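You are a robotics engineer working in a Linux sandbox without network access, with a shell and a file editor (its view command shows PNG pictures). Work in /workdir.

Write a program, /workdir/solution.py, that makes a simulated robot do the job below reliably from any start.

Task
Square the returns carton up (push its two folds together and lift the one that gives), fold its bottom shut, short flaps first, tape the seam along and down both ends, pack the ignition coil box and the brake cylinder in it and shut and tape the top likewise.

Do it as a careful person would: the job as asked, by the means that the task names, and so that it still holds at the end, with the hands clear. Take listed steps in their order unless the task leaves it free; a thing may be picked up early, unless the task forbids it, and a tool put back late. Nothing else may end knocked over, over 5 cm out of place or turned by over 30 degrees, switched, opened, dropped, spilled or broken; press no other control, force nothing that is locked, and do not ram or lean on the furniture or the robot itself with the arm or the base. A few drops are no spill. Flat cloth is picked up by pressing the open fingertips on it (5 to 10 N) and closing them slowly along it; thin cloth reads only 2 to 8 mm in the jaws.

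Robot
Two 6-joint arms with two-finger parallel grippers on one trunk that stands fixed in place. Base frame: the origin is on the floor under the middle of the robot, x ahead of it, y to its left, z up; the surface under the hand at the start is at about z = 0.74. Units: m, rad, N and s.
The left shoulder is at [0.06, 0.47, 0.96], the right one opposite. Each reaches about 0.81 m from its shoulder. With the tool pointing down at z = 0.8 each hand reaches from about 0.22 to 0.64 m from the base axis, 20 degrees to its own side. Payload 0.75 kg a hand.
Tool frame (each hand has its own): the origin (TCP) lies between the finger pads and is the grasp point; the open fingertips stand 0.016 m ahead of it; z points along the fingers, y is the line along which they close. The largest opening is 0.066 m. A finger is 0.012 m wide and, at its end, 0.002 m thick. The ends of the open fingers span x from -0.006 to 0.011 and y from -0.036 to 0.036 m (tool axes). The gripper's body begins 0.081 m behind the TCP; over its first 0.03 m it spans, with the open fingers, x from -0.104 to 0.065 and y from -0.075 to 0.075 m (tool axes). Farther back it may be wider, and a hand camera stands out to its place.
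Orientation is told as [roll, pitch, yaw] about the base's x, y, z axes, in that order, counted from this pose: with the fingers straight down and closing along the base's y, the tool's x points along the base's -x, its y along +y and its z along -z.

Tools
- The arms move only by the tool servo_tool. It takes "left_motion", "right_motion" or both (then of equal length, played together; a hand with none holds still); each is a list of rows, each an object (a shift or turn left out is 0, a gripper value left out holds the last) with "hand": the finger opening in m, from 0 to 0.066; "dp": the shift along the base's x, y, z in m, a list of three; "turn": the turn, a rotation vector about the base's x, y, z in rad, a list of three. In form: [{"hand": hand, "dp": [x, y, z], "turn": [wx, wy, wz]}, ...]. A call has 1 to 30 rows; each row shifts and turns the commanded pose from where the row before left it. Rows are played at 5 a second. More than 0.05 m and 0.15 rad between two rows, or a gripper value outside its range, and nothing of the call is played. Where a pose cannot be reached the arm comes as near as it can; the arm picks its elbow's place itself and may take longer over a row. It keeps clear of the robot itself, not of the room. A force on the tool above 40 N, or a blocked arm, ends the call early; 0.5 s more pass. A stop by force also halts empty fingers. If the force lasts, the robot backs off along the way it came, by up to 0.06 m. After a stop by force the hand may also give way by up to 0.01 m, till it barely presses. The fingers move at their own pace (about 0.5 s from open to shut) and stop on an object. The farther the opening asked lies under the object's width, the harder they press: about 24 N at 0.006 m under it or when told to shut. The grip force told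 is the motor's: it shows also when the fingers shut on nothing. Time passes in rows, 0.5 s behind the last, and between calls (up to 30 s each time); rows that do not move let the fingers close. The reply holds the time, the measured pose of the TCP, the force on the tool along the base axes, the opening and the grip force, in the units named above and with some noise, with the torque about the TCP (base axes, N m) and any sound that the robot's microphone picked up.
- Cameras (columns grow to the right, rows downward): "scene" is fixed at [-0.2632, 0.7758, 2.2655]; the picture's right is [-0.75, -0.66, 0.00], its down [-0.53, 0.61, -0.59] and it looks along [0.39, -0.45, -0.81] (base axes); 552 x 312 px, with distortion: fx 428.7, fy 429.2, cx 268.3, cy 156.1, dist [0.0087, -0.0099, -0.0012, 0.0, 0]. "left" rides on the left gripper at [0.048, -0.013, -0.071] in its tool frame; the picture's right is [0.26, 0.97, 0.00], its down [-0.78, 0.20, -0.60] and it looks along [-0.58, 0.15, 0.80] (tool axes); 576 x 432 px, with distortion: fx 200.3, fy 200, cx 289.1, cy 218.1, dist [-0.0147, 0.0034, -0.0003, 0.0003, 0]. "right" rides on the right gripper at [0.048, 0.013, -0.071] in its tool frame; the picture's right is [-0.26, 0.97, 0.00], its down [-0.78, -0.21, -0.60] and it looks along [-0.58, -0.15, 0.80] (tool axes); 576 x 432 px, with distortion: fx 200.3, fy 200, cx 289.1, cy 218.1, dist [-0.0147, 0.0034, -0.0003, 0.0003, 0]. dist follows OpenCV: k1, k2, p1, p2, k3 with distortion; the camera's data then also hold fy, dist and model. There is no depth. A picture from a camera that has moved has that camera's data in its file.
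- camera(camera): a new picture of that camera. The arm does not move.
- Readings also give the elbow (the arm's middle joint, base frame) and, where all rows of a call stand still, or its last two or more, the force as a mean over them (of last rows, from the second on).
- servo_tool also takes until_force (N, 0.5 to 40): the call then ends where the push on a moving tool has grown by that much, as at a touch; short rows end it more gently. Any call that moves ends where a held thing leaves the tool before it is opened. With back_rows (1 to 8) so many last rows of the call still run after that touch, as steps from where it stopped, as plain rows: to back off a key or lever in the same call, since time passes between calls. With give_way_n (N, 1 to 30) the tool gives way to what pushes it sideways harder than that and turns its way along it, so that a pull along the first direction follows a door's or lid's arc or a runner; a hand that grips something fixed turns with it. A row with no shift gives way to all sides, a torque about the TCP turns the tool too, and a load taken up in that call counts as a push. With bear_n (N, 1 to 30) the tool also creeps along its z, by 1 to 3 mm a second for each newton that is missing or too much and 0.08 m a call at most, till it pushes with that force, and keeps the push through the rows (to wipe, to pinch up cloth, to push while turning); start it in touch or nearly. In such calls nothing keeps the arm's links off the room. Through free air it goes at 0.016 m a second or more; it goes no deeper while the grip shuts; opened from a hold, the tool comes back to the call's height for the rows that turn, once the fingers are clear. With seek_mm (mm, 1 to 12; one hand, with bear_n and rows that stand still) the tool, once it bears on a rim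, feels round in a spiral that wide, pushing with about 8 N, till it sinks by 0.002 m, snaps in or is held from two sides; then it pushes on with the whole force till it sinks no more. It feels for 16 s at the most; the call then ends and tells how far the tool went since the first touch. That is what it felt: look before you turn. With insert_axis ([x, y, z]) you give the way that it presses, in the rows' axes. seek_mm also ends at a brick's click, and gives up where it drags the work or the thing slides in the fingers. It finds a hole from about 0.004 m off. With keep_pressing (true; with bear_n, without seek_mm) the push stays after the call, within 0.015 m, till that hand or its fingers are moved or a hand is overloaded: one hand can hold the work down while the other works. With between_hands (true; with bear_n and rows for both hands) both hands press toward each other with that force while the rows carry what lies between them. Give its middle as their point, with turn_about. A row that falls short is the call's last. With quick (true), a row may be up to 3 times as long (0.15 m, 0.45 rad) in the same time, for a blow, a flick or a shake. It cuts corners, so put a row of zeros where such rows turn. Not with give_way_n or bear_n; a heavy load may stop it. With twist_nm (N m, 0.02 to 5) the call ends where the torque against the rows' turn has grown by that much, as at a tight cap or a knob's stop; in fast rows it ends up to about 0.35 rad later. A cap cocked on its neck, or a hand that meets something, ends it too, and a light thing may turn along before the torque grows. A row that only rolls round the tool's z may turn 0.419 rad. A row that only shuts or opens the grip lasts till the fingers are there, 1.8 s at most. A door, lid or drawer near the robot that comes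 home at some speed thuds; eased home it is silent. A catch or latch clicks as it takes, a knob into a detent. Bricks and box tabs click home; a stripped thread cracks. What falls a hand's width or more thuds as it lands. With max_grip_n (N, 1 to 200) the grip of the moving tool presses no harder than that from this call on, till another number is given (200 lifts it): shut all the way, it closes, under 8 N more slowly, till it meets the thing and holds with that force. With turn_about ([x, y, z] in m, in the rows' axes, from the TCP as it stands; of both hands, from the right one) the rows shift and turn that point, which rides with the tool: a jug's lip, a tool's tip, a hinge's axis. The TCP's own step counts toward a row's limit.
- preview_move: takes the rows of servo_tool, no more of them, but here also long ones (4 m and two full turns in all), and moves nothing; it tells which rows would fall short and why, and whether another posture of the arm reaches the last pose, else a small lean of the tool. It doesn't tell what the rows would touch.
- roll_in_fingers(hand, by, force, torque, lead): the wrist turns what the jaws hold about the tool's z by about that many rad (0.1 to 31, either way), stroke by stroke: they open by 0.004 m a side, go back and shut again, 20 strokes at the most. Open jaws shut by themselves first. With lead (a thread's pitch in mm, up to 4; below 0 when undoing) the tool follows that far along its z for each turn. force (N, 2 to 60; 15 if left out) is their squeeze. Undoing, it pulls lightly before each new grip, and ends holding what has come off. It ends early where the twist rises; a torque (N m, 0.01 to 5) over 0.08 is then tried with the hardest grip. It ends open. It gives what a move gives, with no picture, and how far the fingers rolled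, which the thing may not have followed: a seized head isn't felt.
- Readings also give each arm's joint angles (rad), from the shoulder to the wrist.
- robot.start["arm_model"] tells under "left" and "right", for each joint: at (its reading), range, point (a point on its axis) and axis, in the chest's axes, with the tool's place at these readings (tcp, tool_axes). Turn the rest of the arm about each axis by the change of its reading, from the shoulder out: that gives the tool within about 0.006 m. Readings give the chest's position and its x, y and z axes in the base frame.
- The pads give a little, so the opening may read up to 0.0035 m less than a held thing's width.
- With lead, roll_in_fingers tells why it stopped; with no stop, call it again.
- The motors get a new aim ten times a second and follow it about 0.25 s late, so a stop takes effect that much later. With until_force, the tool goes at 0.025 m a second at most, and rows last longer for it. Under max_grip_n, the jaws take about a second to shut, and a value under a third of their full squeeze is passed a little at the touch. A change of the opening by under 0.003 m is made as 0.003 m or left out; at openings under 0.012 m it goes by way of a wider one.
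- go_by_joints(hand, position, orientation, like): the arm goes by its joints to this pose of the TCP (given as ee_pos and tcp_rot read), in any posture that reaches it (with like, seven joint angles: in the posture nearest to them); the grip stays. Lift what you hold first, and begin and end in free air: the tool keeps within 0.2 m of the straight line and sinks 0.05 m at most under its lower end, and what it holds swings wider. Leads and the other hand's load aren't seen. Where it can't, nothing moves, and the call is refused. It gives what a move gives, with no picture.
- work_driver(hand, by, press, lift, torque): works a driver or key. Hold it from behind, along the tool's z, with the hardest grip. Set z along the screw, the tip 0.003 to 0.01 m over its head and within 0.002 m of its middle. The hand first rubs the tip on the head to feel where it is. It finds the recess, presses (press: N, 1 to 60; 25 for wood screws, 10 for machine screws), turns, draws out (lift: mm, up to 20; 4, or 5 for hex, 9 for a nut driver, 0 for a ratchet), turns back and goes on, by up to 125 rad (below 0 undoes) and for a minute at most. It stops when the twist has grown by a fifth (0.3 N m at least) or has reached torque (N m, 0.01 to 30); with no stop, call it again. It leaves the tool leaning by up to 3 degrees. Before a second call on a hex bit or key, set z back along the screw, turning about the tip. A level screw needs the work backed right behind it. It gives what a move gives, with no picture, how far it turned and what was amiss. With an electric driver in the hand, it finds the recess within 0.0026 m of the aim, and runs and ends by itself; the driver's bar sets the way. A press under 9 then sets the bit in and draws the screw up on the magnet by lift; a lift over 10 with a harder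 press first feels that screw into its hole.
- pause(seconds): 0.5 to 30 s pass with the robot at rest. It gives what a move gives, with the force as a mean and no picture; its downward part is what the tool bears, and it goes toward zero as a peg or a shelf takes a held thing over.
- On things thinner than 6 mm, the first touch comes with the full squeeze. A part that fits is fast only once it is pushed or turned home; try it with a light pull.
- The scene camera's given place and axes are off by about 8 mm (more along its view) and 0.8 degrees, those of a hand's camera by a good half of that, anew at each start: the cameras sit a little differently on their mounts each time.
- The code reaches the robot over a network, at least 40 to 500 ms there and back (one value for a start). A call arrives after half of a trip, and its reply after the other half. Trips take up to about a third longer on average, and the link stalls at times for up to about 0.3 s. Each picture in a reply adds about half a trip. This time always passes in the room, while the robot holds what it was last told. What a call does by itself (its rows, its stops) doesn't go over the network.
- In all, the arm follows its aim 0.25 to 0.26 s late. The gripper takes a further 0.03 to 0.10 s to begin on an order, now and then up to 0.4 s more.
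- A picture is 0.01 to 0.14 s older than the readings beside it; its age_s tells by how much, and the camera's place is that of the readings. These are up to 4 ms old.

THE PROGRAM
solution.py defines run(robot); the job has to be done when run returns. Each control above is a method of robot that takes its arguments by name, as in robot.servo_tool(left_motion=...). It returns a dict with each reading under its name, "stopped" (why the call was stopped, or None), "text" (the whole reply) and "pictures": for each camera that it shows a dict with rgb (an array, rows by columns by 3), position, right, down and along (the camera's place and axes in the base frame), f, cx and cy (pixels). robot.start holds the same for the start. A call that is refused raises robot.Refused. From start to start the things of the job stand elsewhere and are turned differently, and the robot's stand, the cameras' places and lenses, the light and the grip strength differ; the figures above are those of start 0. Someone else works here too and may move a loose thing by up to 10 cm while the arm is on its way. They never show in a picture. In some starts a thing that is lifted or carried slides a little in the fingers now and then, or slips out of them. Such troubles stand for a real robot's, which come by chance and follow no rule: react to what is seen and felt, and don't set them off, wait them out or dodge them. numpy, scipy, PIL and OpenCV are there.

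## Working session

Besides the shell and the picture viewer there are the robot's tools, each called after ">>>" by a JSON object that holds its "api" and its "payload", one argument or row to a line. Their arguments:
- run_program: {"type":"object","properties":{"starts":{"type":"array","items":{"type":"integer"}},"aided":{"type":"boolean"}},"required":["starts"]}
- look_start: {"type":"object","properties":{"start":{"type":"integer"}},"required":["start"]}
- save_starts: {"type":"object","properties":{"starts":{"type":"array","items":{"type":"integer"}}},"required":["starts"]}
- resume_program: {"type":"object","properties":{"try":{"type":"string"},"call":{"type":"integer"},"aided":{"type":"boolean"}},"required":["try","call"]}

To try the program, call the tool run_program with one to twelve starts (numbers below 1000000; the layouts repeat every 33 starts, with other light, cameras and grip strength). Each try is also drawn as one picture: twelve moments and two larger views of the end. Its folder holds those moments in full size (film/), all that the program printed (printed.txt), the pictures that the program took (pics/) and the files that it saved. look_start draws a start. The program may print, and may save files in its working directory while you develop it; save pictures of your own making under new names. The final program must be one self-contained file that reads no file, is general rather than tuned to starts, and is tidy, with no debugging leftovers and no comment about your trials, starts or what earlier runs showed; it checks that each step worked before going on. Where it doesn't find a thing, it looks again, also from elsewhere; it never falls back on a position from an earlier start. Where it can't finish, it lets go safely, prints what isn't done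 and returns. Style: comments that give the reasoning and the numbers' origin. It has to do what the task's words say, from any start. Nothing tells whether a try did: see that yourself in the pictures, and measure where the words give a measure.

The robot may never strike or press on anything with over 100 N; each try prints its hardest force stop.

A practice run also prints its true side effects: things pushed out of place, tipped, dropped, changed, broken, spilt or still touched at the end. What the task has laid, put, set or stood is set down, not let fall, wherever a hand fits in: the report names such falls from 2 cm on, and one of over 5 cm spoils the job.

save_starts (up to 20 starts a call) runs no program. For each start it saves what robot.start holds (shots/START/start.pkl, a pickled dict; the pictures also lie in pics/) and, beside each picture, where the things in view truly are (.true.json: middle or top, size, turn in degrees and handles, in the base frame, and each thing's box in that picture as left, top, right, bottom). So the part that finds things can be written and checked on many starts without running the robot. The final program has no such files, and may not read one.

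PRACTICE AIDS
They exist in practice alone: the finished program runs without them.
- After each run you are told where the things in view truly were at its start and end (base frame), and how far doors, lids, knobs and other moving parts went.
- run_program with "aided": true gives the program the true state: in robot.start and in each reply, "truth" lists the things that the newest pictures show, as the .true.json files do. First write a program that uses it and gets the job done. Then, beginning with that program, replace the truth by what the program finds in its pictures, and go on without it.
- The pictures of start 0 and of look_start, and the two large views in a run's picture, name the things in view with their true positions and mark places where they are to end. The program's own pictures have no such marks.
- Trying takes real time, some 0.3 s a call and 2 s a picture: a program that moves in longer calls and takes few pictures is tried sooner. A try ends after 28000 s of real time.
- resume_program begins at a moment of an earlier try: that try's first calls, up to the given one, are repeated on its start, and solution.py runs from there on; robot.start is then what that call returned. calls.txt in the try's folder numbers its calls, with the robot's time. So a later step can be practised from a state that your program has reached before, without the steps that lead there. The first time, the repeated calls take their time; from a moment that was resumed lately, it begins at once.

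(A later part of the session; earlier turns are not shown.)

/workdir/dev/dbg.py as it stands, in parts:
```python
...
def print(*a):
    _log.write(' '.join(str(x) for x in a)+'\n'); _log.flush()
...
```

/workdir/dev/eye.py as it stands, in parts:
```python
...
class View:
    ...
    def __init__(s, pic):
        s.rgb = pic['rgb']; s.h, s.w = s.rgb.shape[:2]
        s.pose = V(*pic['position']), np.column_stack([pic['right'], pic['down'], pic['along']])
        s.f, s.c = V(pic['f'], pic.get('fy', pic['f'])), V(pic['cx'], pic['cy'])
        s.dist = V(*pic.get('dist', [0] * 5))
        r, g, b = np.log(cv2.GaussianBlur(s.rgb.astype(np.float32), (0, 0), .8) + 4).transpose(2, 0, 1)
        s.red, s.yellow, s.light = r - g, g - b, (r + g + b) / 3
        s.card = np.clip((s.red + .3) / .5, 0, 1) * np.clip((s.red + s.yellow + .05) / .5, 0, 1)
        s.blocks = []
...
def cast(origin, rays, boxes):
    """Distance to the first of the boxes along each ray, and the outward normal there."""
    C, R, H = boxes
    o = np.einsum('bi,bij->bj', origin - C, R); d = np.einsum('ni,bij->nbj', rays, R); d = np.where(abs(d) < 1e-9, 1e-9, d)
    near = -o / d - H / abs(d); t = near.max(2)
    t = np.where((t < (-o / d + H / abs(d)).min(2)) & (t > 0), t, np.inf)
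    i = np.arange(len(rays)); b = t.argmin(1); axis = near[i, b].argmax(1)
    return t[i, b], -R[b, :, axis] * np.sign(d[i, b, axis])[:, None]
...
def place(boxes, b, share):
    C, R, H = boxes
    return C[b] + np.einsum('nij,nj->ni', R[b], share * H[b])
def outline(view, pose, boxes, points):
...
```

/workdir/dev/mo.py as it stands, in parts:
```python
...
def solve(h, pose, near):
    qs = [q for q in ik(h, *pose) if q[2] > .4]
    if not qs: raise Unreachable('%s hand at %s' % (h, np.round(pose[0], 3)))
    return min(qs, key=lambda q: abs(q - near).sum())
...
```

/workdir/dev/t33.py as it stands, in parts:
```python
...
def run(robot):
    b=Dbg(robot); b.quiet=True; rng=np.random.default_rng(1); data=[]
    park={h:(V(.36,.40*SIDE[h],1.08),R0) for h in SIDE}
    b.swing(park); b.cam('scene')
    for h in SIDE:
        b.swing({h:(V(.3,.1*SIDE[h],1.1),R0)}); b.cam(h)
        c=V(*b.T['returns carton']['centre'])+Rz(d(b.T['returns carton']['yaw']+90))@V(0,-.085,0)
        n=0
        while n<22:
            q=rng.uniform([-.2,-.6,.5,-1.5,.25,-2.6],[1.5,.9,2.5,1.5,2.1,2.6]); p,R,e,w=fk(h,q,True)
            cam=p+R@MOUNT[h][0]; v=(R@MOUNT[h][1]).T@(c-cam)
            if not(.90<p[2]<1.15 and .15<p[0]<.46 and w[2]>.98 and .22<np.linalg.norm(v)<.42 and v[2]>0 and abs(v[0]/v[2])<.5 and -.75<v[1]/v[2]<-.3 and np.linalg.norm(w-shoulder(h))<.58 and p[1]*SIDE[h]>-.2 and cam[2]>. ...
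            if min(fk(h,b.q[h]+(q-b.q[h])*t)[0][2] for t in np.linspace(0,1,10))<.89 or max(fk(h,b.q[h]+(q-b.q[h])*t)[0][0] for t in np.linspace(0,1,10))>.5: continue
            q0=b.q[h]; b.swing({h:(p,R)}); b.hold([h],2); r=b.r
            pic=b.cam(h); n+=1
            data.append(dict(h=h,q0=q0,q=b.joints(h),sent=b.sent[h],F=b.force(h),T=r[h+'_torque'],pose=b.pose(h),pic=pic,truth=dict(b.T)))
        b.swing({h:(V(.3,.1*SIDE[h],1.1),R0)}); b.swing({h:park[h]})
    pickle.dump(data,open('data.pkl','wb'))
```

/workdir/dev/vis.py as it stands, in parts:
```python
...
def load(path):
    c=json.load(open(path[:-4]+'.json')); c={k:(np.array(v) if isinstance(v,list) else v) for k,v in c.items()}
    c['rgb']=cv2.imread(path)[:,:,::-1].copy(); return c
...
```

```bash
mkdir -p /workdir/src; cd /workdir/src; cat > p1_arm.py <<'EOF'
import itertools
import math

import cv2
import numpy as np
from scipy.ndimage import map_coordinates
from scipy.optimize import least_squares
from scipy.spatial.transform import Rotation

# ---------------------------------------------------------------------------------------------- geometry

rad, norm = np.radians, np.linalg.norm


def V(*values):
    return np.array(values, float)


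X, Y, Z = np.eye(3)
DOWN = np.diag([-1., 1, -1])  # the tool's axes at roll = pitch = yaw = 0


def unit(v):
    return v / norm(v)


def turn(w):
    return cv2.Rodrigues(np.array(w, float))[0]


def turn_between(A, B):
    return Rotation.from_matrix(B @ A.T).as_rotvec()


def about(axis, degrees):
    return turn(axis * rad(degrees))


def heading(azimuth, elevation):
    """The unit vector with these angles in degrees: azimuth from x toward y, elevation upward."""
    a, e = rad(azimuth), rad(elevation)
    return V(math.cos(a) * math.cos(e), math.sin(a) * math.cos(e), math.sin(e))


def frame(z, x):
    """Axes with this z, and with an x as near to the given one as can be."""
    z = unit(z)
    x = unit(x - z * (x @ z))
    return np.column_stack([x, np.cross(z, x), z])


def between(a, b, share):
    """A pose is a pair (place, axes)."""
    return a[0] + (b[0] - a[0]) * share, turn(turn_between(a[1], b[1]) * share) @ a[1]


def shifted(pose, shift):
    return pose[0] + shift, pose[1]


def backed(pose, distance):
    return shifted(pose, -distance * pose[1][:, 2])


def steps_needed(a, b, shift, angle):
    return int(max(norm(b[0] - a[0]) / shift, norm(turn_between(a[1], b[1])) / angle)) + 1


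def stack(rows):
    return tuple(np.array(column) for column in zip(*rows))


def box_distance(points, boxes):
    """From each point to each box. Boxes are (middles, axes, half sizes)."""
    middle, axes, half = boxes
    out = abs(np.einsum('nbi,bij->nbj', points[:, None] - middle, axes)) - half
    return norm(np.maximum(out, 0), axis=2) + np.minimum(out.max(2), 0)


class Trouble(Exception):
    """A step did not work; the text says what is not done."""


# ---------------------------------------------------------------------------------------------- one arm

LEFT, RIGHT = 'left', 'right'
SIDE = {LEFT: 1, RIGHT: -1}
TIP, OPEN = .016, .066
# Link lengths and joint ranges as in robot.start['arm_model']. The third of the seven readings never moves.
UPPER, UPPER_BEND, FORE, HAND = math.hypot(.3, .05955), math.atan2(.05955, .3), .3, .1999
Q_MIN, Q_MAX = V(-3.054, -1.815, .035, -3.054, -1.832, -3.054), V(3.054, 1.221, 3.106, 3.054, 2.199, 3.054)


class Arm:
    """Kinematics. 'Told' poses are what the motors say; true ones include the errors found by calibrate()."""

    # How large the errors may be: joint zeros, shoulder shift and tilt, camera shift and turn on its mount.
    SPREAD = V(.012, .012, .012, .04, .02, .05, *[.004] * 3, *[.005] * 3, *[.005] * 3, *[.007] * 3)

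    def __init__(self, hand):
        self.side = SIDE[hand]
        self.shoulder = V(.06, .47 * self.side, .96)
        self.error = np.zeros(18)

    def links(self, q):
        """The told TCP, tool axes, elbow and wrist."""
        m = -self.side
        base = turn(Z * m * q[0])
        elbow = self.shoulder + base @ V(math.sin(q[1] + UPPER_BEND), 0, math.cos(q[1] + UPPER_BEND)) * UPPER
        fore = base @ turn(Y * (q[1] + q[2]))
        wrist = elbow + fore[:, 2] * FORE
        R = fore @ turn(Z * m * q[3]) @ turn(Y * q[4]) @ turn(Z * m * q[5])
        return wrist + R[:, 2] * HAND, R, elbow, wrist

    def told(self, q):
        return self.links(q)[:2]

    def true(self, q, error=None):
        e = self.error if error is None else error
        p, R = self.told(q + e[:6])
        tilt = turn(e[9:12])
        return self.shoulder + e[6:9] + tilt @ (p - self.shoulder), tilt @ R

    def camera(self, q, mount, error=None):
        e = self.error if error is None else error
        p, R = self.true(q, e)
        return p + R @ (mount[0] + e[12:15]), R @ turn(e[15:18]) @ mount[1]

    def joints(self, pose):
        """The readings that put the tool truly at this pose, or None. The wrist always stays bent the way it
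        starts, as the servo cannot pass through a straight wrist."""
        m, back = -self.side, turn(-self.error[9:12])
        R = back @ pose[1]
        w = back @ (pose[0] - self.shoulder - self.error[6:9]) - R[:, 2] * HAND
        d = norm(w)
        if not .1 < d < UPPER + FORE - .002:
            return None
        swing, slope = math.atan2(w[1], w[0]), math.atan2(math.hypot(w[0], w[1]), w[2])
        upper = slope - math.acos((UPPER ** 2 + d ** 2 - FORE ** 2) / (2 * UPPER * d))
        fore = slope + math.acos((FORE ** 2 + d ** 2 - UPPER ** 2) / (2 * FORE * d))
        W = (turn(Z * swing) @ turn(Y * fore)).T @ R
        q = V(m * swing, upper - UPPER_BEND, fore - upper + UPPER_BEND, m * math.atan2(W[1, 2], W[0, 2]),
              math.acos(np.clip(W[2, 2], -1, 1)), m * math.atan2(W[2, 1], -W[2, 0])) - self.error[:6]
        return q if (q > Q_MIN + .02).all() and (q < Q_MAX - .02).all() and q[2] > .4 and q[4] > .08 else None

    def give(self, q):
        """How far each joint sags below its command and how far friction lets it trail (rad). Both grow with
        the weight's lever; the factors are a fit of readings against commands in free air."""
        p, _, elbow, wrist = self.links(q)
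        outward = heading(np.degrees(-self.side * q[0]), 0)
        e, w, t = ((point - self.shoulder) @ outward for point in (elbow, wrist, p))
        lever = .8 * e + 1.2 * w + .4 * t
        sag = V(0, .0223 * lever, .0168 * (w - e + .4 * (t - e)), 0, .0075 * (t - w), 0)
        return sag, V(.0028, .003 + .0127 * abs(lever), .0071, .0023, .0033, 0)

    def balls(self, q, width):
        """Balls (middles, radii) that fill the gripper and the forearm."""
        p, R = self.true(q)
        _, _, elbow, wrist = self.links(q + self.error[:6])
        rows = [(0, s * (width / 2 + y), z, r) for s in (1, -1)
                for y, z, r in ((0, .010, .006), (.003, -.004, .011), (.007, -.024, .018), (.01, -.055, .027))]
        rows += [(0, y, -.096, .022) for y in (-.056, -.02, .02, .056)] + [(0, 0, z, .04) for z in (-.13, -.17, -.21)]
        rows += [(-.045, 0, -.122, .034), (-.075, 0, -.122, .034), (.048, -.013 * self.side, -.09, .022)]
        rows = np.array(rows)
        fore = np.linspace(wrist, elbow, 7)[1:]
        return np.vstack([p + rows[:, :3] @ R.T, fore]), np.r_[rows[:, 3], [.045] * 6]


# ---------------------------------------------------------------------------------------------- both arms

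class Hands:
    """Moves the tools along true poses. The servo takes steps from its last command, so that command is kept
    here (sent), beside the pose that is wanted (aim). The joints are springs: the lag of the tool behind its
    aim tells how hard it presses, about 1.2 N a mm downward and 0.6 N a mm sideways."""

    def __init__(self, robot):
        self.robot, self.reply = robot, robot.start
        self.arm = {h: Arm(h) for h in SIDE}
        self.q, self.lead, self.sent, self.aim, self.heard = {}, {}, {}, {}, ''
        for h in SIDE:
            self.take_over(h)

    def joints(self, h):
        return np.delete(self.reply[h + '_joint angles'], 2)

    def pose(self, h):
        return self.arm[h].true(self.joints(h))

    def width(self, h):
        return self.reply[h + '_width']

    def lag(self, h):
        return self.pose(h)[0] - self.aim[h][0]

    def take_over(self, h, stopped=False):
        """Goes on from where the arm is. A stop sets the command there too; else it lies above by the sag."""
        arm, q = self.arm[h], self.joints(h)
        self.q[h], self.aim[h], self.lead[h] = q, self.pose(h), np.zeros(6)
        self.sent[h] = arm.told(q if stopped else q - arm.give(q)[0])

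    def call(self, tool, **arguments):
        self.reply = getattr(self.robot, tool)(**arguments)
        self.heard += self.reply['text']
        return self.reply

    def commands(self, h, path):
        """For each pose the command that gets the tool there against sag and friction."""
        arm, q, lead, out = self.arm[h], self.q[h], self.lead[h], []
        for pose in path:
            new = arm.joints(pose)
            if new is None or abs(new - q).max() > 1.2:
                raise Trouble(f'the {h} hand cannot reach {np.round(pose[0], 2)}')
            sag, friction = arm.give(new)
            q, lead = new, np.clip(lead + 6 * (new - q), -friction, friction)
            out.append((arm.told(q + lead - sag), q, lead, pose))
        return out

    def play(self, paths, grip=None, free=False, **options):
        """Plays the hands' paths in step. free says that they end touching nothing, so that what lag is left
        can be taken out of the next command."""
        count = max(map(len, paths.values()))
        plans = {h: self.commands(h, path + path[-1:] * (count - len(path))) for h, path in paths.items()}
        rows, last = {h: [] for h in paths}, dict(self.sent)
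        for i in range(count):
            n = max(steps_needed(last[h], plans[h][i][0], .048, .145) for h in paths)  # a row's limits
            for h in paths:
                rows[h] += [(between(last[h], plans[h][i][0], (k + 1) / n), *plans[h][i][1:]) for k in range(n)]
                last[h] = plans[h][i][0]
        for first in range(0, len(rows[h]), 30):
            motions = {}
            for h in paths:
                motion = motions[h + '_motion'] = []
                for command, self.q[h], self.lead[h], self.aim[h] in rows[h][first:first + 30]:
                    motion.append({'dp': (command[0] - self.sent[h][0]).tolist(),
                                   'turn': turn_between(self.sent[h][1], command[1]).tolist()})
                    self.sent[h] = command
                if grip and h in grip and first == 0:
                    motion[0]['hand'] = float(grip[h])
            reply = self.call('servo_tool', **motions, **options)
            if reply['stopped'] or 'as far as the arm can' in reply['text']:
                for h in SIDE if reply['stopped'] else paths:
                    self.take_over(h, bool(reply['stopped']))
                raise Trouble(f"a move was cut short ({reply['stopped'] or 'out of reach'})")
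        for h in paths if free else ():
            off = turn_between(self.aim[h][1], self.pose(h)[1])
            self.sent[h] = self.sent[h][0] + .7 * self.lag(h), turn(.7 * off) @ self.sent[h][1]

    def through(self, ways, step=.03, **options):
        """Straight lines through each hand's poses, at most step a row."""
        paths = {h: [self.aim[h]] for h in ways}
        for i in range(max(map(len, ways.values()))):
            ends = {h: (paths[h][-1], way[min(i, len(way) - 1)]) for h, way in ways.items()}
            n = max(steps_needed(a, b, step, min(.12, 8 * step)) for a, b in ends.values())
            for h, (a, b) in ends.items():
                paths[h] += [between(a, b, (k + 1) / n) for k in range(n)]
        self.play({h: path[1:] for h, path in paths.items()}, **options)

    def to(self, poses, step=.03, **options):
        self.through({h: [pose] for h, pose in poses.items()}, step, **options)

    def by(self, shifts, step=.03, **options):
        self.to({h: shifted(self.aim[h], shift) for h, shift in shifts.items()}, step, **options)

    def hold(self, hands, rows=2, **options):
        self.play({h: [self.aim[h]] * rows for h in hands}, **options)

    def grip(self, widths, rows=3, **options):
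        self.hold(widths, rows, grip=widths, **options)

    def sweep(self, h, start, end):
        """Joint angles evenly from start to end, close enough for one row each."""
        n = 1 + int(abs(end - start).max() / .13)
        while True:
            qs = np.linspace(start, end, n + 1)
            poses = [self.arm[h].told(q) for q in qs]
            if all(steps_needed(a, b, .04, .135) == 1 for a, b in zip(poses, poses[1:])):
                return list(qs[1:])
            n += 1 + n // 5
EOF
cat > p2_eye.py <<'EOF'


# ---------------------------------------------------------------------------------------------- pictures

TABLE = .74


class View:
    """A picture with its lens. Its pose is the camera's place and its axes right, down, along."""

    def __init__(self, picture):
        self.rgb = picture['rgb']
        self.size = V(*self.rgb.shape[1::-1])
        self.pose = V(*picture['position']), np.column_stack([picture[k] for k in ('right', 'down', 'along')])
        self.focus, self.centre = V(picture['f'], picture.get('fy', picture['f'])), V(picture['cx'], picture['cy'])
        self.distortion = V(*picture.get('dist', [0] * 5))
        self.hidden = []  # boxes that stand in the way
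        # Ratios of the colours do not change with the light. log(red / green) is about -0.3 on the table,
        # 0 on the robot and 0.25 on cardboard; log(red / blue) is -0.1, 0.1 and 0.7.
        r, g, b = np.log(cv2.GaussianBlur(self.rgb.astype(np.float32), (0, 0), .8) + 4).transpose(2, 0, 1)
        self.red, self.yellow, self.light = r - g, g - b, (r + g + b) / 3
        self.card = np.clip((self.red + .3) / .5, 0, 1) * np.clip((r - b + .05) / .5, 0, 1)

    def pixels(self, points, pose=None):
        p, R = pose or self.pose
        d = (points - p) @ R
        x, y = (d[..., i] / np.maximum(d[..., 2], 1e-3) for i in (0, 1))
        k1, k2, p1, p2, k3 = self.distortion
        r = np.minimum(x * x + y * y, 5)
        gain = 1 + r * (k1 + r * (k2 + r * k3))
        bent = [x * gain + 2 * p1 * x * y + p2 * r, y * gain + 2 * p2 * x * y + p1 * r]
        return np.stack(bent, -1) * self.focus + self.centre

    def rays(self, uv, pose=None):
        flat = cv2.undistortPoints(((uv - self.centre) / self.focus).reshape(-1, 1, 2), np.eye(3), self.distortion)
        d = np.c_[flat[:, 0], np.ones(len(uv))] @ (pose or self.pose)[1].T
        return d / norm(d, axis=1, keepdims=True)

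    def shows(self, uv, margin=5):
        return ((uv > margin) & (uv < self.size - 1 - margin)).all(-1)

    def cover(self, boxes, shrink=4):
        """The pixels that the boxes cover, in a picture shrunk by that much."""
        middle, axes, half = boxes
        corners = middle[:, None] + np.einsum('bij,bcj->bci', axes, half[:, None] * CORNERS)
        ahead = ((corners - self.pose[0]) @ self.pose[1][:, 2]).max(1) > .01
        mask = np.zeros((self.size[::-1] // shrink).astype(int), np.uint8)
        for uv in np.clip((self.pixels(corners[ahead]) + .5) / shrink - .5, -2000, 2000):
            cv2.fillConvexPoly(mask, cv2.convexHull(np.int32(uv * 8)), 1, shift=3)
        return mask > 0

    def small(self, image, shrink=4):
        """The image shrunk, and zero where something stands in the way."""
        image = cv2.resize(np.float32(image), np.int32(self.size // shrink), interpolation=cv2.INTER_AREA)
        return image * ~self.cover(stack(self.hidden), shrink) if self.hidden else image


CORNERS = V(*itertools.product((-1, 1), repeat=3))


def sample(image, uv):
    return map_coordinates(image, [uv[..., 1], uv[..., 0]], order=1, mode='nearest')


def cast(origin, rays, boxes):
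    """How far each ray goes till it meets one of the boxes, and that face's outward normal."""
    middle, axes, half = boxes
    start, d = np.einsum('bi,bij->bj', origin - middle, axes), np.einsum('ni,bij->nbj', rays, axes) + 1e-9
    enter = -start / d - half / abs(d)
    t = enter.max(2)
    t = np.where((t < (-start / d + half / abs(d)).min(2)) & (t > 0), t, np.inf)
    i, box = np.arange(len(rays)), t.argmin(1)
    axis = enter[i, box].argmax(1)
    return t[i, box], -axes[box, :, axis] * np.sign(d[i, box, axis])[:, None]


def edge_points(halves):
    """Points every 11 mm along the boxes' long edges: the box, the place in shares of its half sizes, the axis."""
    return stack([(box, np.roll([t, a, b], axis), axis) for box, half in enumerate(halves)
                  for axis in np.flatnonzero(half > .011)
                  for t in np.linspace(-1, 1, 2 * int(half[axis] / .0055) + 1)[1::2]
                  for a in (1, -1) for b in (1, -1)])


def located(boxes, points, chosen):
    box, share = points[0][chosen], points[1][chosen]
    return boxes[0][box] + np.einsum('nij,nj->ni', boxes[1][box], share * boxes[2][box])


def outline(view, pose, boxes, points):
    """The edge points that should show, their outward normals in the picture, and whether the room is behind
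    them (else it is a board that faces another way)."""
    (box, share, axis), eye = points, pose[0]
    i = np.arange(len(box))
    P, R = located(boxes, points, i), boxes[1][box]
    one, other = (R[i, :, (axis + k) % 3] * share[i, (axis + k) % 3, None] for k in (1, 2))
    uv = view.pixels(P, pose)
    rim = ((eye - P) * one).sum(1) * ((eye - P) * other).sum(1) < 0
    k = np.flatnonzero(rim & view.shows(uv) & ((P - eye) @ pose[1][:, 2] > .03))
    if not len(k):
        return k, np.zeros((0, 2)), np.zeros(0, bool)
    P, uv = P[k], uv[k]
    normal = (view.pixels(P + 1e-3 * R[k, :, axis[k]], pose) - uv)[:, ::-1] * V(1, -1)
    normal *= np.sign(((view.pixels(P + 1e-4 * (one + other)[k], pose) - uv) * normal).sum(1))[:, None]
    normal /= norm(normal, axis=1, keepdims=True) + 1e-12
    depth = norm(P - eye, axis=1)
    within, beside, beyond = (cast(eye, view.rays(uv + step * normal, pose), boxes) for step in (-4, 1, 4))
    free = np.isinf(beside[0]) & np.isinf(beyond[0])
    crease = np.isfinite(within[0] + beside[0] + beyond[0]) & ((within[1] * beyond[1]).sum(1) < .8)
    keep = (free | crease) & (cast(eye, (P - eye) / depth[:, None], boxes)[0] > depth - .0015)
    for step in (-5, 5) if view.hidden else ():
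        keep &= cast(eye, view.rays(uv + step * normal, pose), stack(view.hidden))[0] > depth + .03
    return k[keep], normal[keep], free[keep]


def find_edges(view, uv, normal, free, reach):
    """How far out along each normal the edge really lies, and how well it shows (0: not at all). Against the
    room the cardboard's colour ends there; against another board the brightness changes."""
    steps = np.arange(-reach - 3., reach + 4)
    line, aside = uv[:, None] + steps[:, None] * normal[:, None], V(-1, 1) * normal[:, None, ::-1]
    card, light = (sum(sample(image, line + k * aside) for k in (-2, 0, 2)) / 3 for image in (view.card, view.light))
    fall = (card[:, :-6] + card[:, 1:-5] + 2 * card[:, 2:-4] - 2 * card[:, 4:-2] - card[:, 5:-1] - card[:, 6:]) / 4
    change = 4 * abs(light[:, 2:-4] - light[:, 4:-2]) * (np.minimum(card[:, :-6], card[:, 6:]) > .5)
    score, steps = np.where(free[:, None], fall, np.minimum(change, .5 + .1 * change)), steps[3:-3]
    i, j = np.arange(len(uv)), np.clip((score * (1 - .3 * (steps / reach) ** 2)).argmax(1), 1, len(steps) - 2)
    before, peak, after = score[i, j - 1], score[i, j], score[i, j + 1]
    found = (peak >= np.maximum(before, after)) & (peak > .18)
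    fine = found * .5 * (before - after) / np.minimum(before - 2 * peak + after, -1e-6)
    return steps[j] + fine, found * np.minimum(2 * peak, 1) * np.where(free, 1, .5)


def track(views, scene, guess, spread, reaches):
    """Fits scene(x) -> (boxes, the views' poses) to the edges in the views, looking for them within fewer pixels
    each round. The guess counts as right to within spread. Gives x, its uncertainty, and for each view whether
    each point of the outline against the room was found within 1.5 pixels."""
    x, points = guess.copy(), edge_points(scene(guess)[0][2])

    def misses(x):
        boxes, poses = scene(x)
        return [((view.pixels(located(boxes, points, k), pose) - uv) * normal).sum(1)
                for view, pose, (k, normal, uv, _, _) in zip(views, poses, edges)]

    for reach in reaches:
        (boxes, poses), edges = scene(x), []
        for view, pose in zip(views, poses):
            k, normal, free = outline(view, pose, boxes, points)
            uv = view.pixels(located(boxes, points, k), pose)
            offset, weight = find_edges(view, uv, normal, free, reach)
            edges.append((k, normal, uv + offset[:, None] * normal, weight * (free | (reach <= 6)), free))
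        weight, miss, step = np.concatenate([e[3] for e in edges]), np.concatenate(misses(x)), 0 * x
        J = np.column_stack([(np.concatenate(misses(x + 1e-3 * d)) - miss) / 1e-3 for d in np.diag(spread)])
        for scale in np.geomspace(reach / 2, max(.7, reach / 8), 5):  # Geman-McClure: far misses count little
            w = weight / (1 + ((miss + J @ step) / scale) ** 2) ** 2 / (2 + scale ** 2)
            information = J.T @ (w[:, None] * J) + np.eye(len(x))
            step = -np.linalg.solve(information, J.T @ (w * miss) + (x - guess) / spread)
        x = x + step * spread
    hits = [((abs(miss) < 1.5) & (e[3] > 0))[e[4]] for miss, e in zip(misses(x), edges)]
    TRACE(views, scene(x), points, edges, misses(x))
    return x, np.sqrt(np.diag(np.linalg.inv(information))) * spread, hits


def climb(score, x, steps, rounds=3):
    """Pattern search: goes by the steps while the score grows, then by half of them."""
    best = score(x)
    for _ in range(rounds):
        gained = True
        while gained:
            gained = False
            for step in np.vstack([steps, -steps]):
                while (new := score(x + step)) > best:
                    x, best, gained = x + step, new, True
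        steps = steps / 2
    return x, best


# ---------------------------------------------------------------------------------------------- the carton

# Inside length and width, thickness of the board, length of a flap, half the height of a wall; and how far
# the hinges of the long and the short flaps lie from the middle.
LONG, SHORT, BOARD, FLAP, HALF = .24, .17, .004, .085, .0505
HINGE = (.051, .047)
FAR, R_END, NEAR, L_END = range(4)  # the walls of the standing carton; lying, the first is on the table


class Carton:
    """Four walls on a parallelogram, and a flap on both ends of each. The state is x, y, z of the middle, yaw,
    the angle at the folds (90 when square) and the angles of the flaps at the lower or near end and at the upper
    or far end (0 in line with the wall, 90 shut), in m and degrees."""

    def __init__(self, x, y, yaw, standing=False, fold=2., lower=0, upper=0):
        self.standing = standing
        self.state = V(x, y, TABLE + HINGE[0] + FLAP * math.cos(rad(np.max(lower))), yaw, fold, *[0] * 8)
        self.state[5:9], self.state[9:] = lower, upper
        if np.min(lower) > 80:
            self.state[2] = TABLE + HINGE[0] + BOARD / 2

    def pose(self, state=None):
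        """The middle, and axes that are the base's turned by the yaw."""
        x, y, z, yaw, fold = (self.state if state is None else state)[:5]
        return V(x, y, z if self.standing else TABLE + BOARD + SHORT / 2 * math.sin(rad(fold))), about(Z, yaw)

    def boards(self, state=None):
        state = self.state if state is None else state
        fold, flaps = rad(state[4]), rad(state[5:]).reshape(2, 4)
        rise = SHORT / 2 * V(0, -math.cos(fold), math.sin(fold))
        corners, out = [Y * LONG / 2 - rise, -Y * LONG / 2 - rise, -Y * LONG / 2 + rise, Y * LONG / 2 + rise], []
        for i in range(4):
            a, b = corners[i], corners[(i + 1) % 4]
            half, along = norm(b - a) / 2, unit(b - a)
            normal = V(0, -along[2], along[1])
            middle = (a + b + normal * BOARD) / 2
            out.append((middle, (X, along, normal), (HALF, half, BOARD / 2)))
            for end, angle in zip((-X, X), flaps[:, i]):
                u, n = end * math.cos(angle) - normal * math.sin(angle), end * math.sin(angle) + normal * math.cos(angle)
                out.append((middle + end * HINGE[i % 2] + u * FLAP / 2, (u, along, n),
                            (FLAP / 2, half - (.001, .003)[i % 2], BOARD / 2)))
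        (middle, axes, half), (p, R) = stack(out), self.pose(state)
        R = R @ about(Y, -90) if self.standing else R
        return p + middle @ R.T, R @ axes.transpose(0, 2, 1), half

    def search(self, views, span):
        """Moves the model, within span (m, m, degrees), to where it covers most cardboard and least else."""
        gains = [view.small(np.clip(4 * view.card - 2.4, -1, 1)) for view in views]
        (middle, axes, half), (p, _) = self.boards(), self.pose()

        def score(d):
            R = about(Z, d[2])
            boxes = p + V(d[0], d[1], 0) + (middle - p) @ R.T, R @ axes, half
            return sum(gain[view.cover(boxes)].sum() for view, gain in zip(views, gains))

        steps = V(.05, .05, 20)
        grid = itertools.product(*(np.arange(-(s // d), s // d + 1) * d for s, d in zip(span, steps)))
        self.state[[0, 1, 3]] += climb(score, V(*max(grid, key=score)), np.diag(steps / 2), 4)[0]

    def fit(self, views, spread, slack=(.0015, .003), reaches=(14, 10, 6, 4, 3, 3)):
        """Fits the state to the views' edges; each camera may be off by slack (m, rad). Gives the share of the
        outline that was found, and the number of points found."""
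        def scene(x):
            errors = x[13:].reshape(-1, 6)
            return self.boards(x[:13]), [(v.pose[0] + e[:3], turn(e[3:]) @ v.pose[1]) for v, e in zip(views, errors)]

        x, doubt, hits = track(views, scene, np.r_[self.state, np.zeros(6 * len(views))],
                               np.r_[np.maximum(spread, 1e-6), np.tile(np.repeat(slack, 3), len(views))], reaches)
        self.state, self.doubt, hits = x[:13], doubt[:13], np.concatenate(hits)
        return hits.sum() / max(len(hits), 1), hits.sum()
EOF
cat > /workdir/dev/env.py <<'EOF'
import pickle, json, glob, time, sys
for f in sorted(glob.glob('/workdir/src/p[0-9]*.py')): exec(compile(open(f).read(),f,'exec'))
np.set_printoptions(suppress=True,precision=4,linewidth=200)
LAST=[]
def TRACE(*a): LAST[:]=a
def drawn(i=0,scale=1):
    views,(boxes,poses),points,edges,miss=LAST; view=views[i]
    im=cv2.resize(view.rgb[:,:,::-1],None,fx=scale,fy=scale,interpolation=cv2.INTER_CUBIC)
    k,n,uv,w,free=edges[i]; m=view.pixels(located(boxes,points,k),poses[i])
    for j in range(len(k)):
        cv2.circle(im,tuple(int(round(t)) for t in (m[j]+.5)*scale-.5),1,((0,255,0) if free[j] else (255,255,0)) if w[j]>0 and abs(miss[i][j])<1.5 else (0,0,255) if free[j] else (255,0,255),-1)
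    return im
def sheet(ims,cols,name='a',size=None):
    ims=[cv2.resize(i,size or ims[0].shape[1::-1],interpolation=cv2.INTER_AREA) for i in ims]
    while len(ims)%cols: ims.append(np.zeros_like(ims[0]))
    cv2.imwrite('/workdir/view/%s.png'%name,np.vstack([np.hstack(ims[i:i+cols]) for i in range(0,len(ims),cols)]))
def start(n): return pickle.load(open('/workdir/shots/%d/start.pkl'%n,'rb'))
def truth(n):
    T={}
    for c in ('scene','left','right'):
        for t in json.load(open('/workdir/shots/%d/pics/000_%s.true.json'%(n,c)))['things']: T[t['name'].replace('returns carton ','')]=t
    return T
EOF
cd /workdir/dev; cat > a.py <<'EOF'
from env import *
for n in range(33):
    s=start(n); T=truth(n); f=lambda v:','.join('%d'%round(1000*x) for x in v)
    o='%2d '%n
    for h in SIDE:
        q=np.delete(s[h+'_joint angles'],2); p,R=Arm(h).told(q); v=View(s['pictures'][h])
        o+=' %s(%s) q5 %.1f m(%s)'%(h[0],f(p),q[4],f(R.T@(v.pose[0]-p)))
    for k in ('returns carton','ignition coil box','brake cylinder','carton leaflet'):
        if k in T: o+=' %s(%s y%d)'%(k.split()[-1][:3],f(T[k]['centre'][:2]),T[k]['yaw'])
    print(o)
EOF
python3 a.py
```

```text
 0  l(335,250,1047) q5 1.5 m(50,-13,-71) r(345,-70,1010) q5 1.6 m(48,13,-71) car(352,-65 y-90) box(461,373 y-166) cyl(409,245 y80) lea(682,-150 y-90)
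 1  l(342,240,1093) q5 1.7 m(49,-13,-71) r(329,-126,1052) q5 1.7 m(48,13,-72) car(323,-15 y-65) box(540,191 y-119) cyl(342,187 y-175) lea(687,-186 y-98)
 2  l(350,686,961) q5 1.3 m(49,-12,-71) r(375,-184,989) q5 1.4 m(48,13,-71) box(499,161 y-40) cyl(626,211 y146) lea(650,-244 y-77)
 3  l(355,678,953) q5 1.3 m(49,-14,-70) r(349,-229,989) q5 1.4 m(48,13,-71) box(704,193 y-130) cyl(317,132 y-172) lea(726,-273 y-89)
 4  l(352,684,1030) q5 1.5 m(47,-14,-71) r(307,-175,1080) q5 1.7 m(49,13,-71) box(608,241 y120) cyl(375,157 y0)
 5  l(339,96,985) q5 1.5 m(46,-14,-70) r(370,-193,1034) q5 1.6 m(48,12,-71) car(324,-128 y-95) box(553,152 y-76) cyl(297,90 y-83) lea(695,-247 y-90)
 6  l(386,285,1064) q5 1.6 m(47,-13,-71) r(351,-26,961) q5 1.6 m(48,12,-71) car(292,-22 y-81) box(590,384 y70) cyl(419,368 y177) lea(623,-199 y-101)
 7  l(264,118,1072) q5 1.7 m(48,-12,-71) r(327,-130,1034) q5 1.6 m(48,12,-72) box(473,193 y-48) cyl(341,281 y-71)
 8  l(331,122,1043) q5 1.6 m(45,-12,-68) r(329,-128,988) q5 1.4 m(48,12,-71) car(339,-84 y-86) box(301,204 y62) cyl(477,148 y57) lea(719,-267 y-98)
 9  l(332,710,1033) q5 1.5 m(46,-13,-71) r(323,-143,1030) q5 1.6 m(48,13,-71) box(690,216 y174) cyl(517,166 y-156) lea(718,-198 y-88)
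10  l(336,248,1055) q5 1.6 m(48,-12,-71) r(347,-58,961) q5 1.5 m(48,13,-72) car(304,-39 y-72) box(502,327 y165) cyl(379,300 y51) lea(646,-19 y-87)
11  l(333,711,1080) q5 1.7 m(49,-14,-71) r(331,-118,1003) q5 1.5 m(48,13,-71) box(593,185 y95) cyl(442,320 y-156)
12  l(384,164,985) q5 1.5 m(47,-13,-71) r(266,-111,1083) q5 1.7 m(48,12,-71) car(333,-89 y-99) box(313,227 y-43) cyl(450,188 y-130) lea(650,-80 y-89)
13  l(270,103,1075) q5 1.7 m(49,-13,-71) r(393,-258,1042) q5 1.6 m(48,13,-72) car(320,-142 y-67) box(422,237 y-5) cyl(287,197 y-78) lea(601,-96 y-72)
14  l(338,100,1031) q5 1.6 m(47,-13,-71) r(350,-228,1079) q5 1.7 m(48,12,-72) car(429,-169 y-68) box(628,156 y-136) cyl(501,225 y86)
15  l(380,637,975) q5 1.3 m(49,-13,-71) r(360,-265,1020) q5 1.5 m(48,13,-71) box(721,230 y-3) cyl(304,88 y-58) lea(755,-288 y-73)
16  l(393,259,1042) q5 1.6 m(49,-13,-71) r(390,-145,963) q5 1.4 m(48,13,-71) car(256,-53 y-85) box(550,165 y-19) cyl(437,290 y60) lea(566,-284 y-97)
17  l(300,743,1072) q5 1.7 m(48,-14,-71) r(281,-64,1057) q5 1.7 m(48,13,-71) box(666,223 y169) cyl(429,225 y109)
18  l(286,754,1058) q5 1.6 m(48,-14,-70) r(339,-95,1042) q5 1.7 m(48,13,-71) box(587,282 y99) cyl(418,357 y-19) lea(734,-72 y-93)
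19  l(375,180,992) q5 1.4 m(46,-12,-71) r(337,-105,1032) q5 1.6 m(48,12,-71) car(302,-115 y-90) box(446,272 y111) cyl(289,209 y-92) lea(632,-200 y-90)
20  l(314,162,1077) q5 1.7 m(47,-14,-71) r(328,-130,1009) q5 1.5 m(49,13,-71) car(359,-67 y-90) box(491,191 y36) cyl(324,199 y8) lea(694,-216 y-105)
21  l(346,63,994) q5 1.6 m(49,-13,-70) r(359,-290,1018) q5 1.4 m(48,13,-72) car(347,-184 y-66) box(503,188 y6) cyl(459,87 y145) lea(656,-170 y-83)
22  l(320,722,1033) q5 1.5 m(49,-13,-70) r(261,-124,1091) q5 1.7 m(48,13,-71) car(402,-115 y-90) box(633,230 y-58) cyl(454,282 y-35)
23  l(319,722,991) q5 1.4 m(49,-12,-71) r(329,-129,1005) q5 1.5 m(48,13,-71) car(426,-123 y-108) box(729,248 y86) cyl(355,277 y159) lea(741,-206 y-92)
24  l(420,432,1083) q5 1.7 m(49,-14,-71) r(353,-16,991) q5 1.8 m(48,14,-72) car(343,31 y-94) box(335,405 y-166) cyl(309,289 y114) lea(659,13 y-101)
25  l(412,774,948) q5 1.4 m(50,-13,-71) r(328,-131,1053) q5 1.7 m(48,13,-72) box(547,209 y-125) cyl(448,141 y-77) lea(671,-309 y-101)
26  l(370,658,1036) q5 1.5 m(47,-14,-71) r(387,-290,1073) q5 1.6 m(49,13,-71) box(389,264 y1) cyl(586,155 y92) lea(632,-300 y-90)
27  l(317,726,1043) q5 1.5 m(48,-12,-70) r(318,-155,1059) q5 1.6 m(48,13,-71) box(716,269 y83) cyl(582,183 y79) lea(622,-100 y-85)
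28  l(351,683,953) q5 1.3 m(48,-12,-71) r(364,-205,1021) q5 1.5 m(48,13,-71) box(616,212 y148) cyl(382,217 y104)
29  l(345,695,1037) q5 1.5 m(48,-14,-71) r(314,-161,1084) q5 1.7 m(50,13,-70) box(590,237 y-8) cyl(370,191 y-121)
30  l(381,634,951) q5 1.3 m(49,-13,-71) r(343,-238,1019) q5 1.5 m(48,13,-72) car(302,-215 y-90) box(549,153 y-67) cyl(341,135 y-44) lea(632,-300 y-90)
31  l(362,667,956) q5 1.3 m(48,-12,-71) r(335,-250,1028) q5 1.5 m(48,13,-71) car(346,-167 y-73) box(544,141 y-100) cyl(424,162 y-81)
32  l(328,713,998) q5 1.4 m(49,-14,-70) r(322,-146,1042) q5 1.6 m(48,13,-72) box(429,136 y163) cyl(634,186 y64) lea(658,-208 y-88)
```

```bash
cd /workdir/dev; cat > a.py <<'EOF'
from env import *
for n in range(0,33,4):
    s=start(n); T=truth(n); f=lambda v:','.join('%.1f'%(1000*x) for x in v)
    o='%2d '%n
    for h in SIDE:
        q=np.delete(s[h+'_joint angles'],2); p,R=Arm(h).told(q); v=View(s['pictures'][h]); R2=Rotation.from_euler('xyz',s[h+'_tcp_rot']).as_matrix()@DOWN
        o+=' d(%s) r(%s) m(%s) %s'%(f(p-s[h+'_ee_pos']),f(turn_between(R,R2)),f(R2.T@(v.pose[0]-s[h+'_ee_pos'])),np.round(R2.T@v.pose[1][:,2],3))
    print(o)
print(s.keys())
D=pickle.load(open('../runs/059_start22/data.pkl','rb'))
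for e in D[::5]:
    p,R=e['pose']; v=View(e['pic']); print(e['h'],f(Arm(e['h']).told(e['q'])[0]-p),f(R.T@(v.pose[0]-p)),np.round(R.T@v.pose[1][:,2],4))
EOF
python3 a.py
```

```text
 0  d(-0.1,-0.1,-0.3) r(0.2,-0.7,-0.1) m(49.9,-13.4,-70.7) [-0.577  0.153  0.802] d(0.3,0.3,-0.1) r(-1.9,0.8,-0.9) m(47.8,13.2,-71.3) [-0.577 -0.152  0.802]
 4  d(0.1,0.0,-0.3) r(-0.3,-1.0,0.4) m(47.1,-14.1,-70.7) [-0.578  0.152  0.802] d(-0.2,0.2,-0.0) r(-0.2,-0.9,-1.9) m(49.1,12.7,-71.2) [-0.577 -0.153  0.802]
 8  d(0.0,-0.0,0.2) r(1.9,-0.5,0.9) m(45.1,-11.8,-68.5) [-0.577  0.151  0.803] d(-0.0,0.1,0.4) r(-0.7,-1.0,-2.2) m(48.2,12.3,-71.0) [-0.576 -0.154  0.803]
12  d(-0.0,0.4,-0.1) r(0.1,-0.7,-1.1) m(46.7,-12.7,-70.8) [-0.577  0.155  0.802] d(-0.2,0.2,0.3) r(-2.4,0.2,-0.9) m(48.3,12.1,-71.2) [-0.578 -0.15   0.802]
16  d(0.1,0.3,-0.1) r(0.8,-1.0,0.9) m(48.9,-12.3,-70.8) [-0.577  0.149  0.803] d(0.1,0.2,-0.1) r(-0.7,-0.4,-2.6) m(47.6,13.2,-71.1) [-0.577 -0.155  0.802]
20  d(0.1,-0.3,0.2) r(1.4,1.7,2.3) m(47.2,-13.8,-70.7) [-0.577  0.153  0.802] d(0.0,-0.3,0.4) r(-1.0,0.9,-1.1) m(48.6,12.4,-71.0) [-0.577 -0.152  0.803]
24  d(-0.1,-0.2,-0.6) r(0.5,-0.3,1.0) m(49.5,-13.9,-70.4) [-0.577  0.154  0.802] d(0.2,-0.5,-1.0) r(2.0,-1.6,0.1) m(48.1,13.4,-70.9) [-0.577 -0.151  0.803]
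28  d(0.1,-0.1,-0.2) r(-0.2,1.2,1.1) m(48.1,-11.6,-70.6) [-0.578  0.152  0.802] d(0.5,-0.0,0.3) r(-2.2,-0.1,1.1) m(47.8,12.5,-71.3) [-0.577 -0.153  0.802]
32  d(-0.5,-0.1,-0.1) r(0.1,-0.1,0.2) m(49.4,-14.2,-70.1) [-0.578  0.153  0.802] d(-0.1,0.0,-0.8) r(2.3,-0.6,-0.9) m(48.4,13.3,-71.1) [-0.579 -0.153  0.801]
dict_keys(['stopped', 'text', 't', 'left_ee_pos', 'left_tcp_rot', 'left_contact_force', 'left_torque', 'left_width', 'left_grasp_force', 'left_joint angles', 'left_elbow', 'right_ee_pos', 'right_tcp_rot', 'right_contact_force', 'right_torque', 'right_width', 'right_grasp_force', 'right_joint angles', 'right_elbow', 'chest position', 'chest axes', 'pictures', 'arm_model'])
left -0.5,-0.3,-0.6 47.3,-11.3,-71.3 [-0.5764  0.1519  0.803 ]
left -0.1,0.1,-0.9 48.8,-11.7,-70.4 [-0.5772  0.1527  0.8022]
left -0.2,-0.0,-0.4 47.0,-13.0,-70.6 [-0.5772  0.1521  0.8023]
left 0.0,-0.2,-0.2 48.8,-12.1,-71.0 [-0.5773  0.1522  0.8022]
left 0.6,0.2,-0.1 46.6,-12.4,-70.5 [-0.5775  0.151   0.8023]
right 0.4,-0.2,0.1 47.5,12.5,-70.6 [-0.5768 -0.1542  0.8022]
right -0.3,0.1,-0.5 48.4,13.3,-71.3 [-0.5768 -0.1519  0.8026]
right 0.2,-0.4,-0.4 47.8,13.0,-71.1 [-0.578  -0.1531  0.8016]
right 0.0,-0.2,-0.5 47.6,13.2,-70.9 [-0.5782 -0.152   0.8016]
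```

```bash
cd /workdir/dev; cat > c.py <<'EOF'
from env import *
class OldView: pass
import env; 
class U(pickle.Unpickler):
    def find_class(s,m,n): return OldView if n=='View' else super().find_class(m,n)
out=U(open('cal.pkl','rb')).load()
for st,D in out.items():
  for h in SIDE:
    E=[e for e in D if e['h']==h and e['fr']>.7 and e['n']>25]; A=Arm(h)
    for e in E:
        v=View.__new__(View); o=e['v']; v.pose,v.focus,v.centre,v.distortion=o.pose,o.f,o.c,o.dist; e['v']=v
        p,R=A.told(e['q']); e['m']=R.T@(v.pose[0]-p),R.T@v.pose[1]; e['q2']=A.joints(e['pose'])
        if e['q2'] is None: e['q2']=e['q']
    M=np.mean([e['m'][0] for e in E],0),Rotation.from_matrix([e['m'][1] for e in E]).mean().as_matrix()
    def fit(E,mode):
        def res(z,E=E):
            r=[z]
            for e in E:
                pose=A.camera(e['q2'] if mode==2 else e['q'],M if mode else e['m'],z*A.SPREAD)
                r.append(((e['v'].pixels(e['P'],pose)-e['uv'])*e['nn']).sum(1)*.5)
            return np.concatenate(r)
        s=least_squares(res,np.zeros(18),loss='soft_l1'); return s.x*A.SPREAD,np.sqrt(np.mean((s.fun[18:]*2)**2))
    print(st,h,[round(fit(E,m)[1],3) for m in (0,1,2)],np.round(M[0]*1000,1),np.round(fit(E,1)[0]*1000).astype(int))
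    full=fit(E,1)[0]
    for n in (6,8,12):
        er=[]
        for t in range(3):
            x=fit([E[i] for i in np.random.permutation(len(E))[:n]],1)[0]
            er+=[[norm(a[0]-b[0]),norm(a[0]-b[0]+.234*(a[1]-b[1])[:,2])] for e in E for a,b in [(A.true(e['q'],x),A.true(e['q'],full))]]
        print('   ',n,np.round(np.sqrt(np.mean(np.square(er),0))*1000,1),end='')
    print()
EOF
python3 c.py
```

```text
0 left [np.float64(0.563), np.float64(0.635), np.float64(0.575)] [ 48.5 -12.7 -70.8] [-14   1   8  35   5 -26   2   2  -2 -12   3   2  -7   1   2   3   0   0]
    6 [2.  1.7]    8 [1.7 1.3]    12 [1.5 1.1]
0 right [np.float64(0.583), np.float64(0.627), np.float64(0.6)] [ 48.2  12.9 -71. ] [ -8  -5 -11  32 -10  -5  -5  -2  -2   5   7  -1   6   3   2   5  -2   0]
    6 [3.1 3. ]    8 [2.  1.7]    12 [1.3 0.8]
22 left [np.float64(0.478), np.float64(0.595), np.float64(0.484)] [ 47.9 -12.4 -70.8] [ -3 -11   1   9   2  28   0   2  -1  -2   7   1   6  -2  -8  -4  11   0]
    6 [1.7 1.6]    8 [1.7 1.6]    12 [0.8 0.7]
22 right [np.float64(0.504), np.float64(0.577), np.float64(0.515)] [ 48.1  13.  -71.1] [  0   2   3  14  15 104   6  -2   4   3   2   0  -7   2   6   0  -7   1]
    6 [2.9 2.8]    8 [2.  1.8]    12 [1.1 0.8]
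29 left [np.float64(0.508), np.float64(0.638), np.float64(0.526)] [ 47.9 -13.  -70.3] [ 2  6 -7 18  2 -3  2  4 -3 -6 -5  0  3  0  4 -7 -6  0]
    6 [2.4 2.1]    8 [1.7 1.6]    12 [1.1 0.8]
29 right [np.float64(0.63), np.float64(0.685), np.float64(0.649)] [ 49.4  13.3 -70.2] [-11  16  -4  17 -12  18  -6   1   2  -1 -15  -1  -6   0  -4  -1  -2   0]
    6 [3.  2.3]    8 [2.8 1.5]    12 [1. 1.]
```

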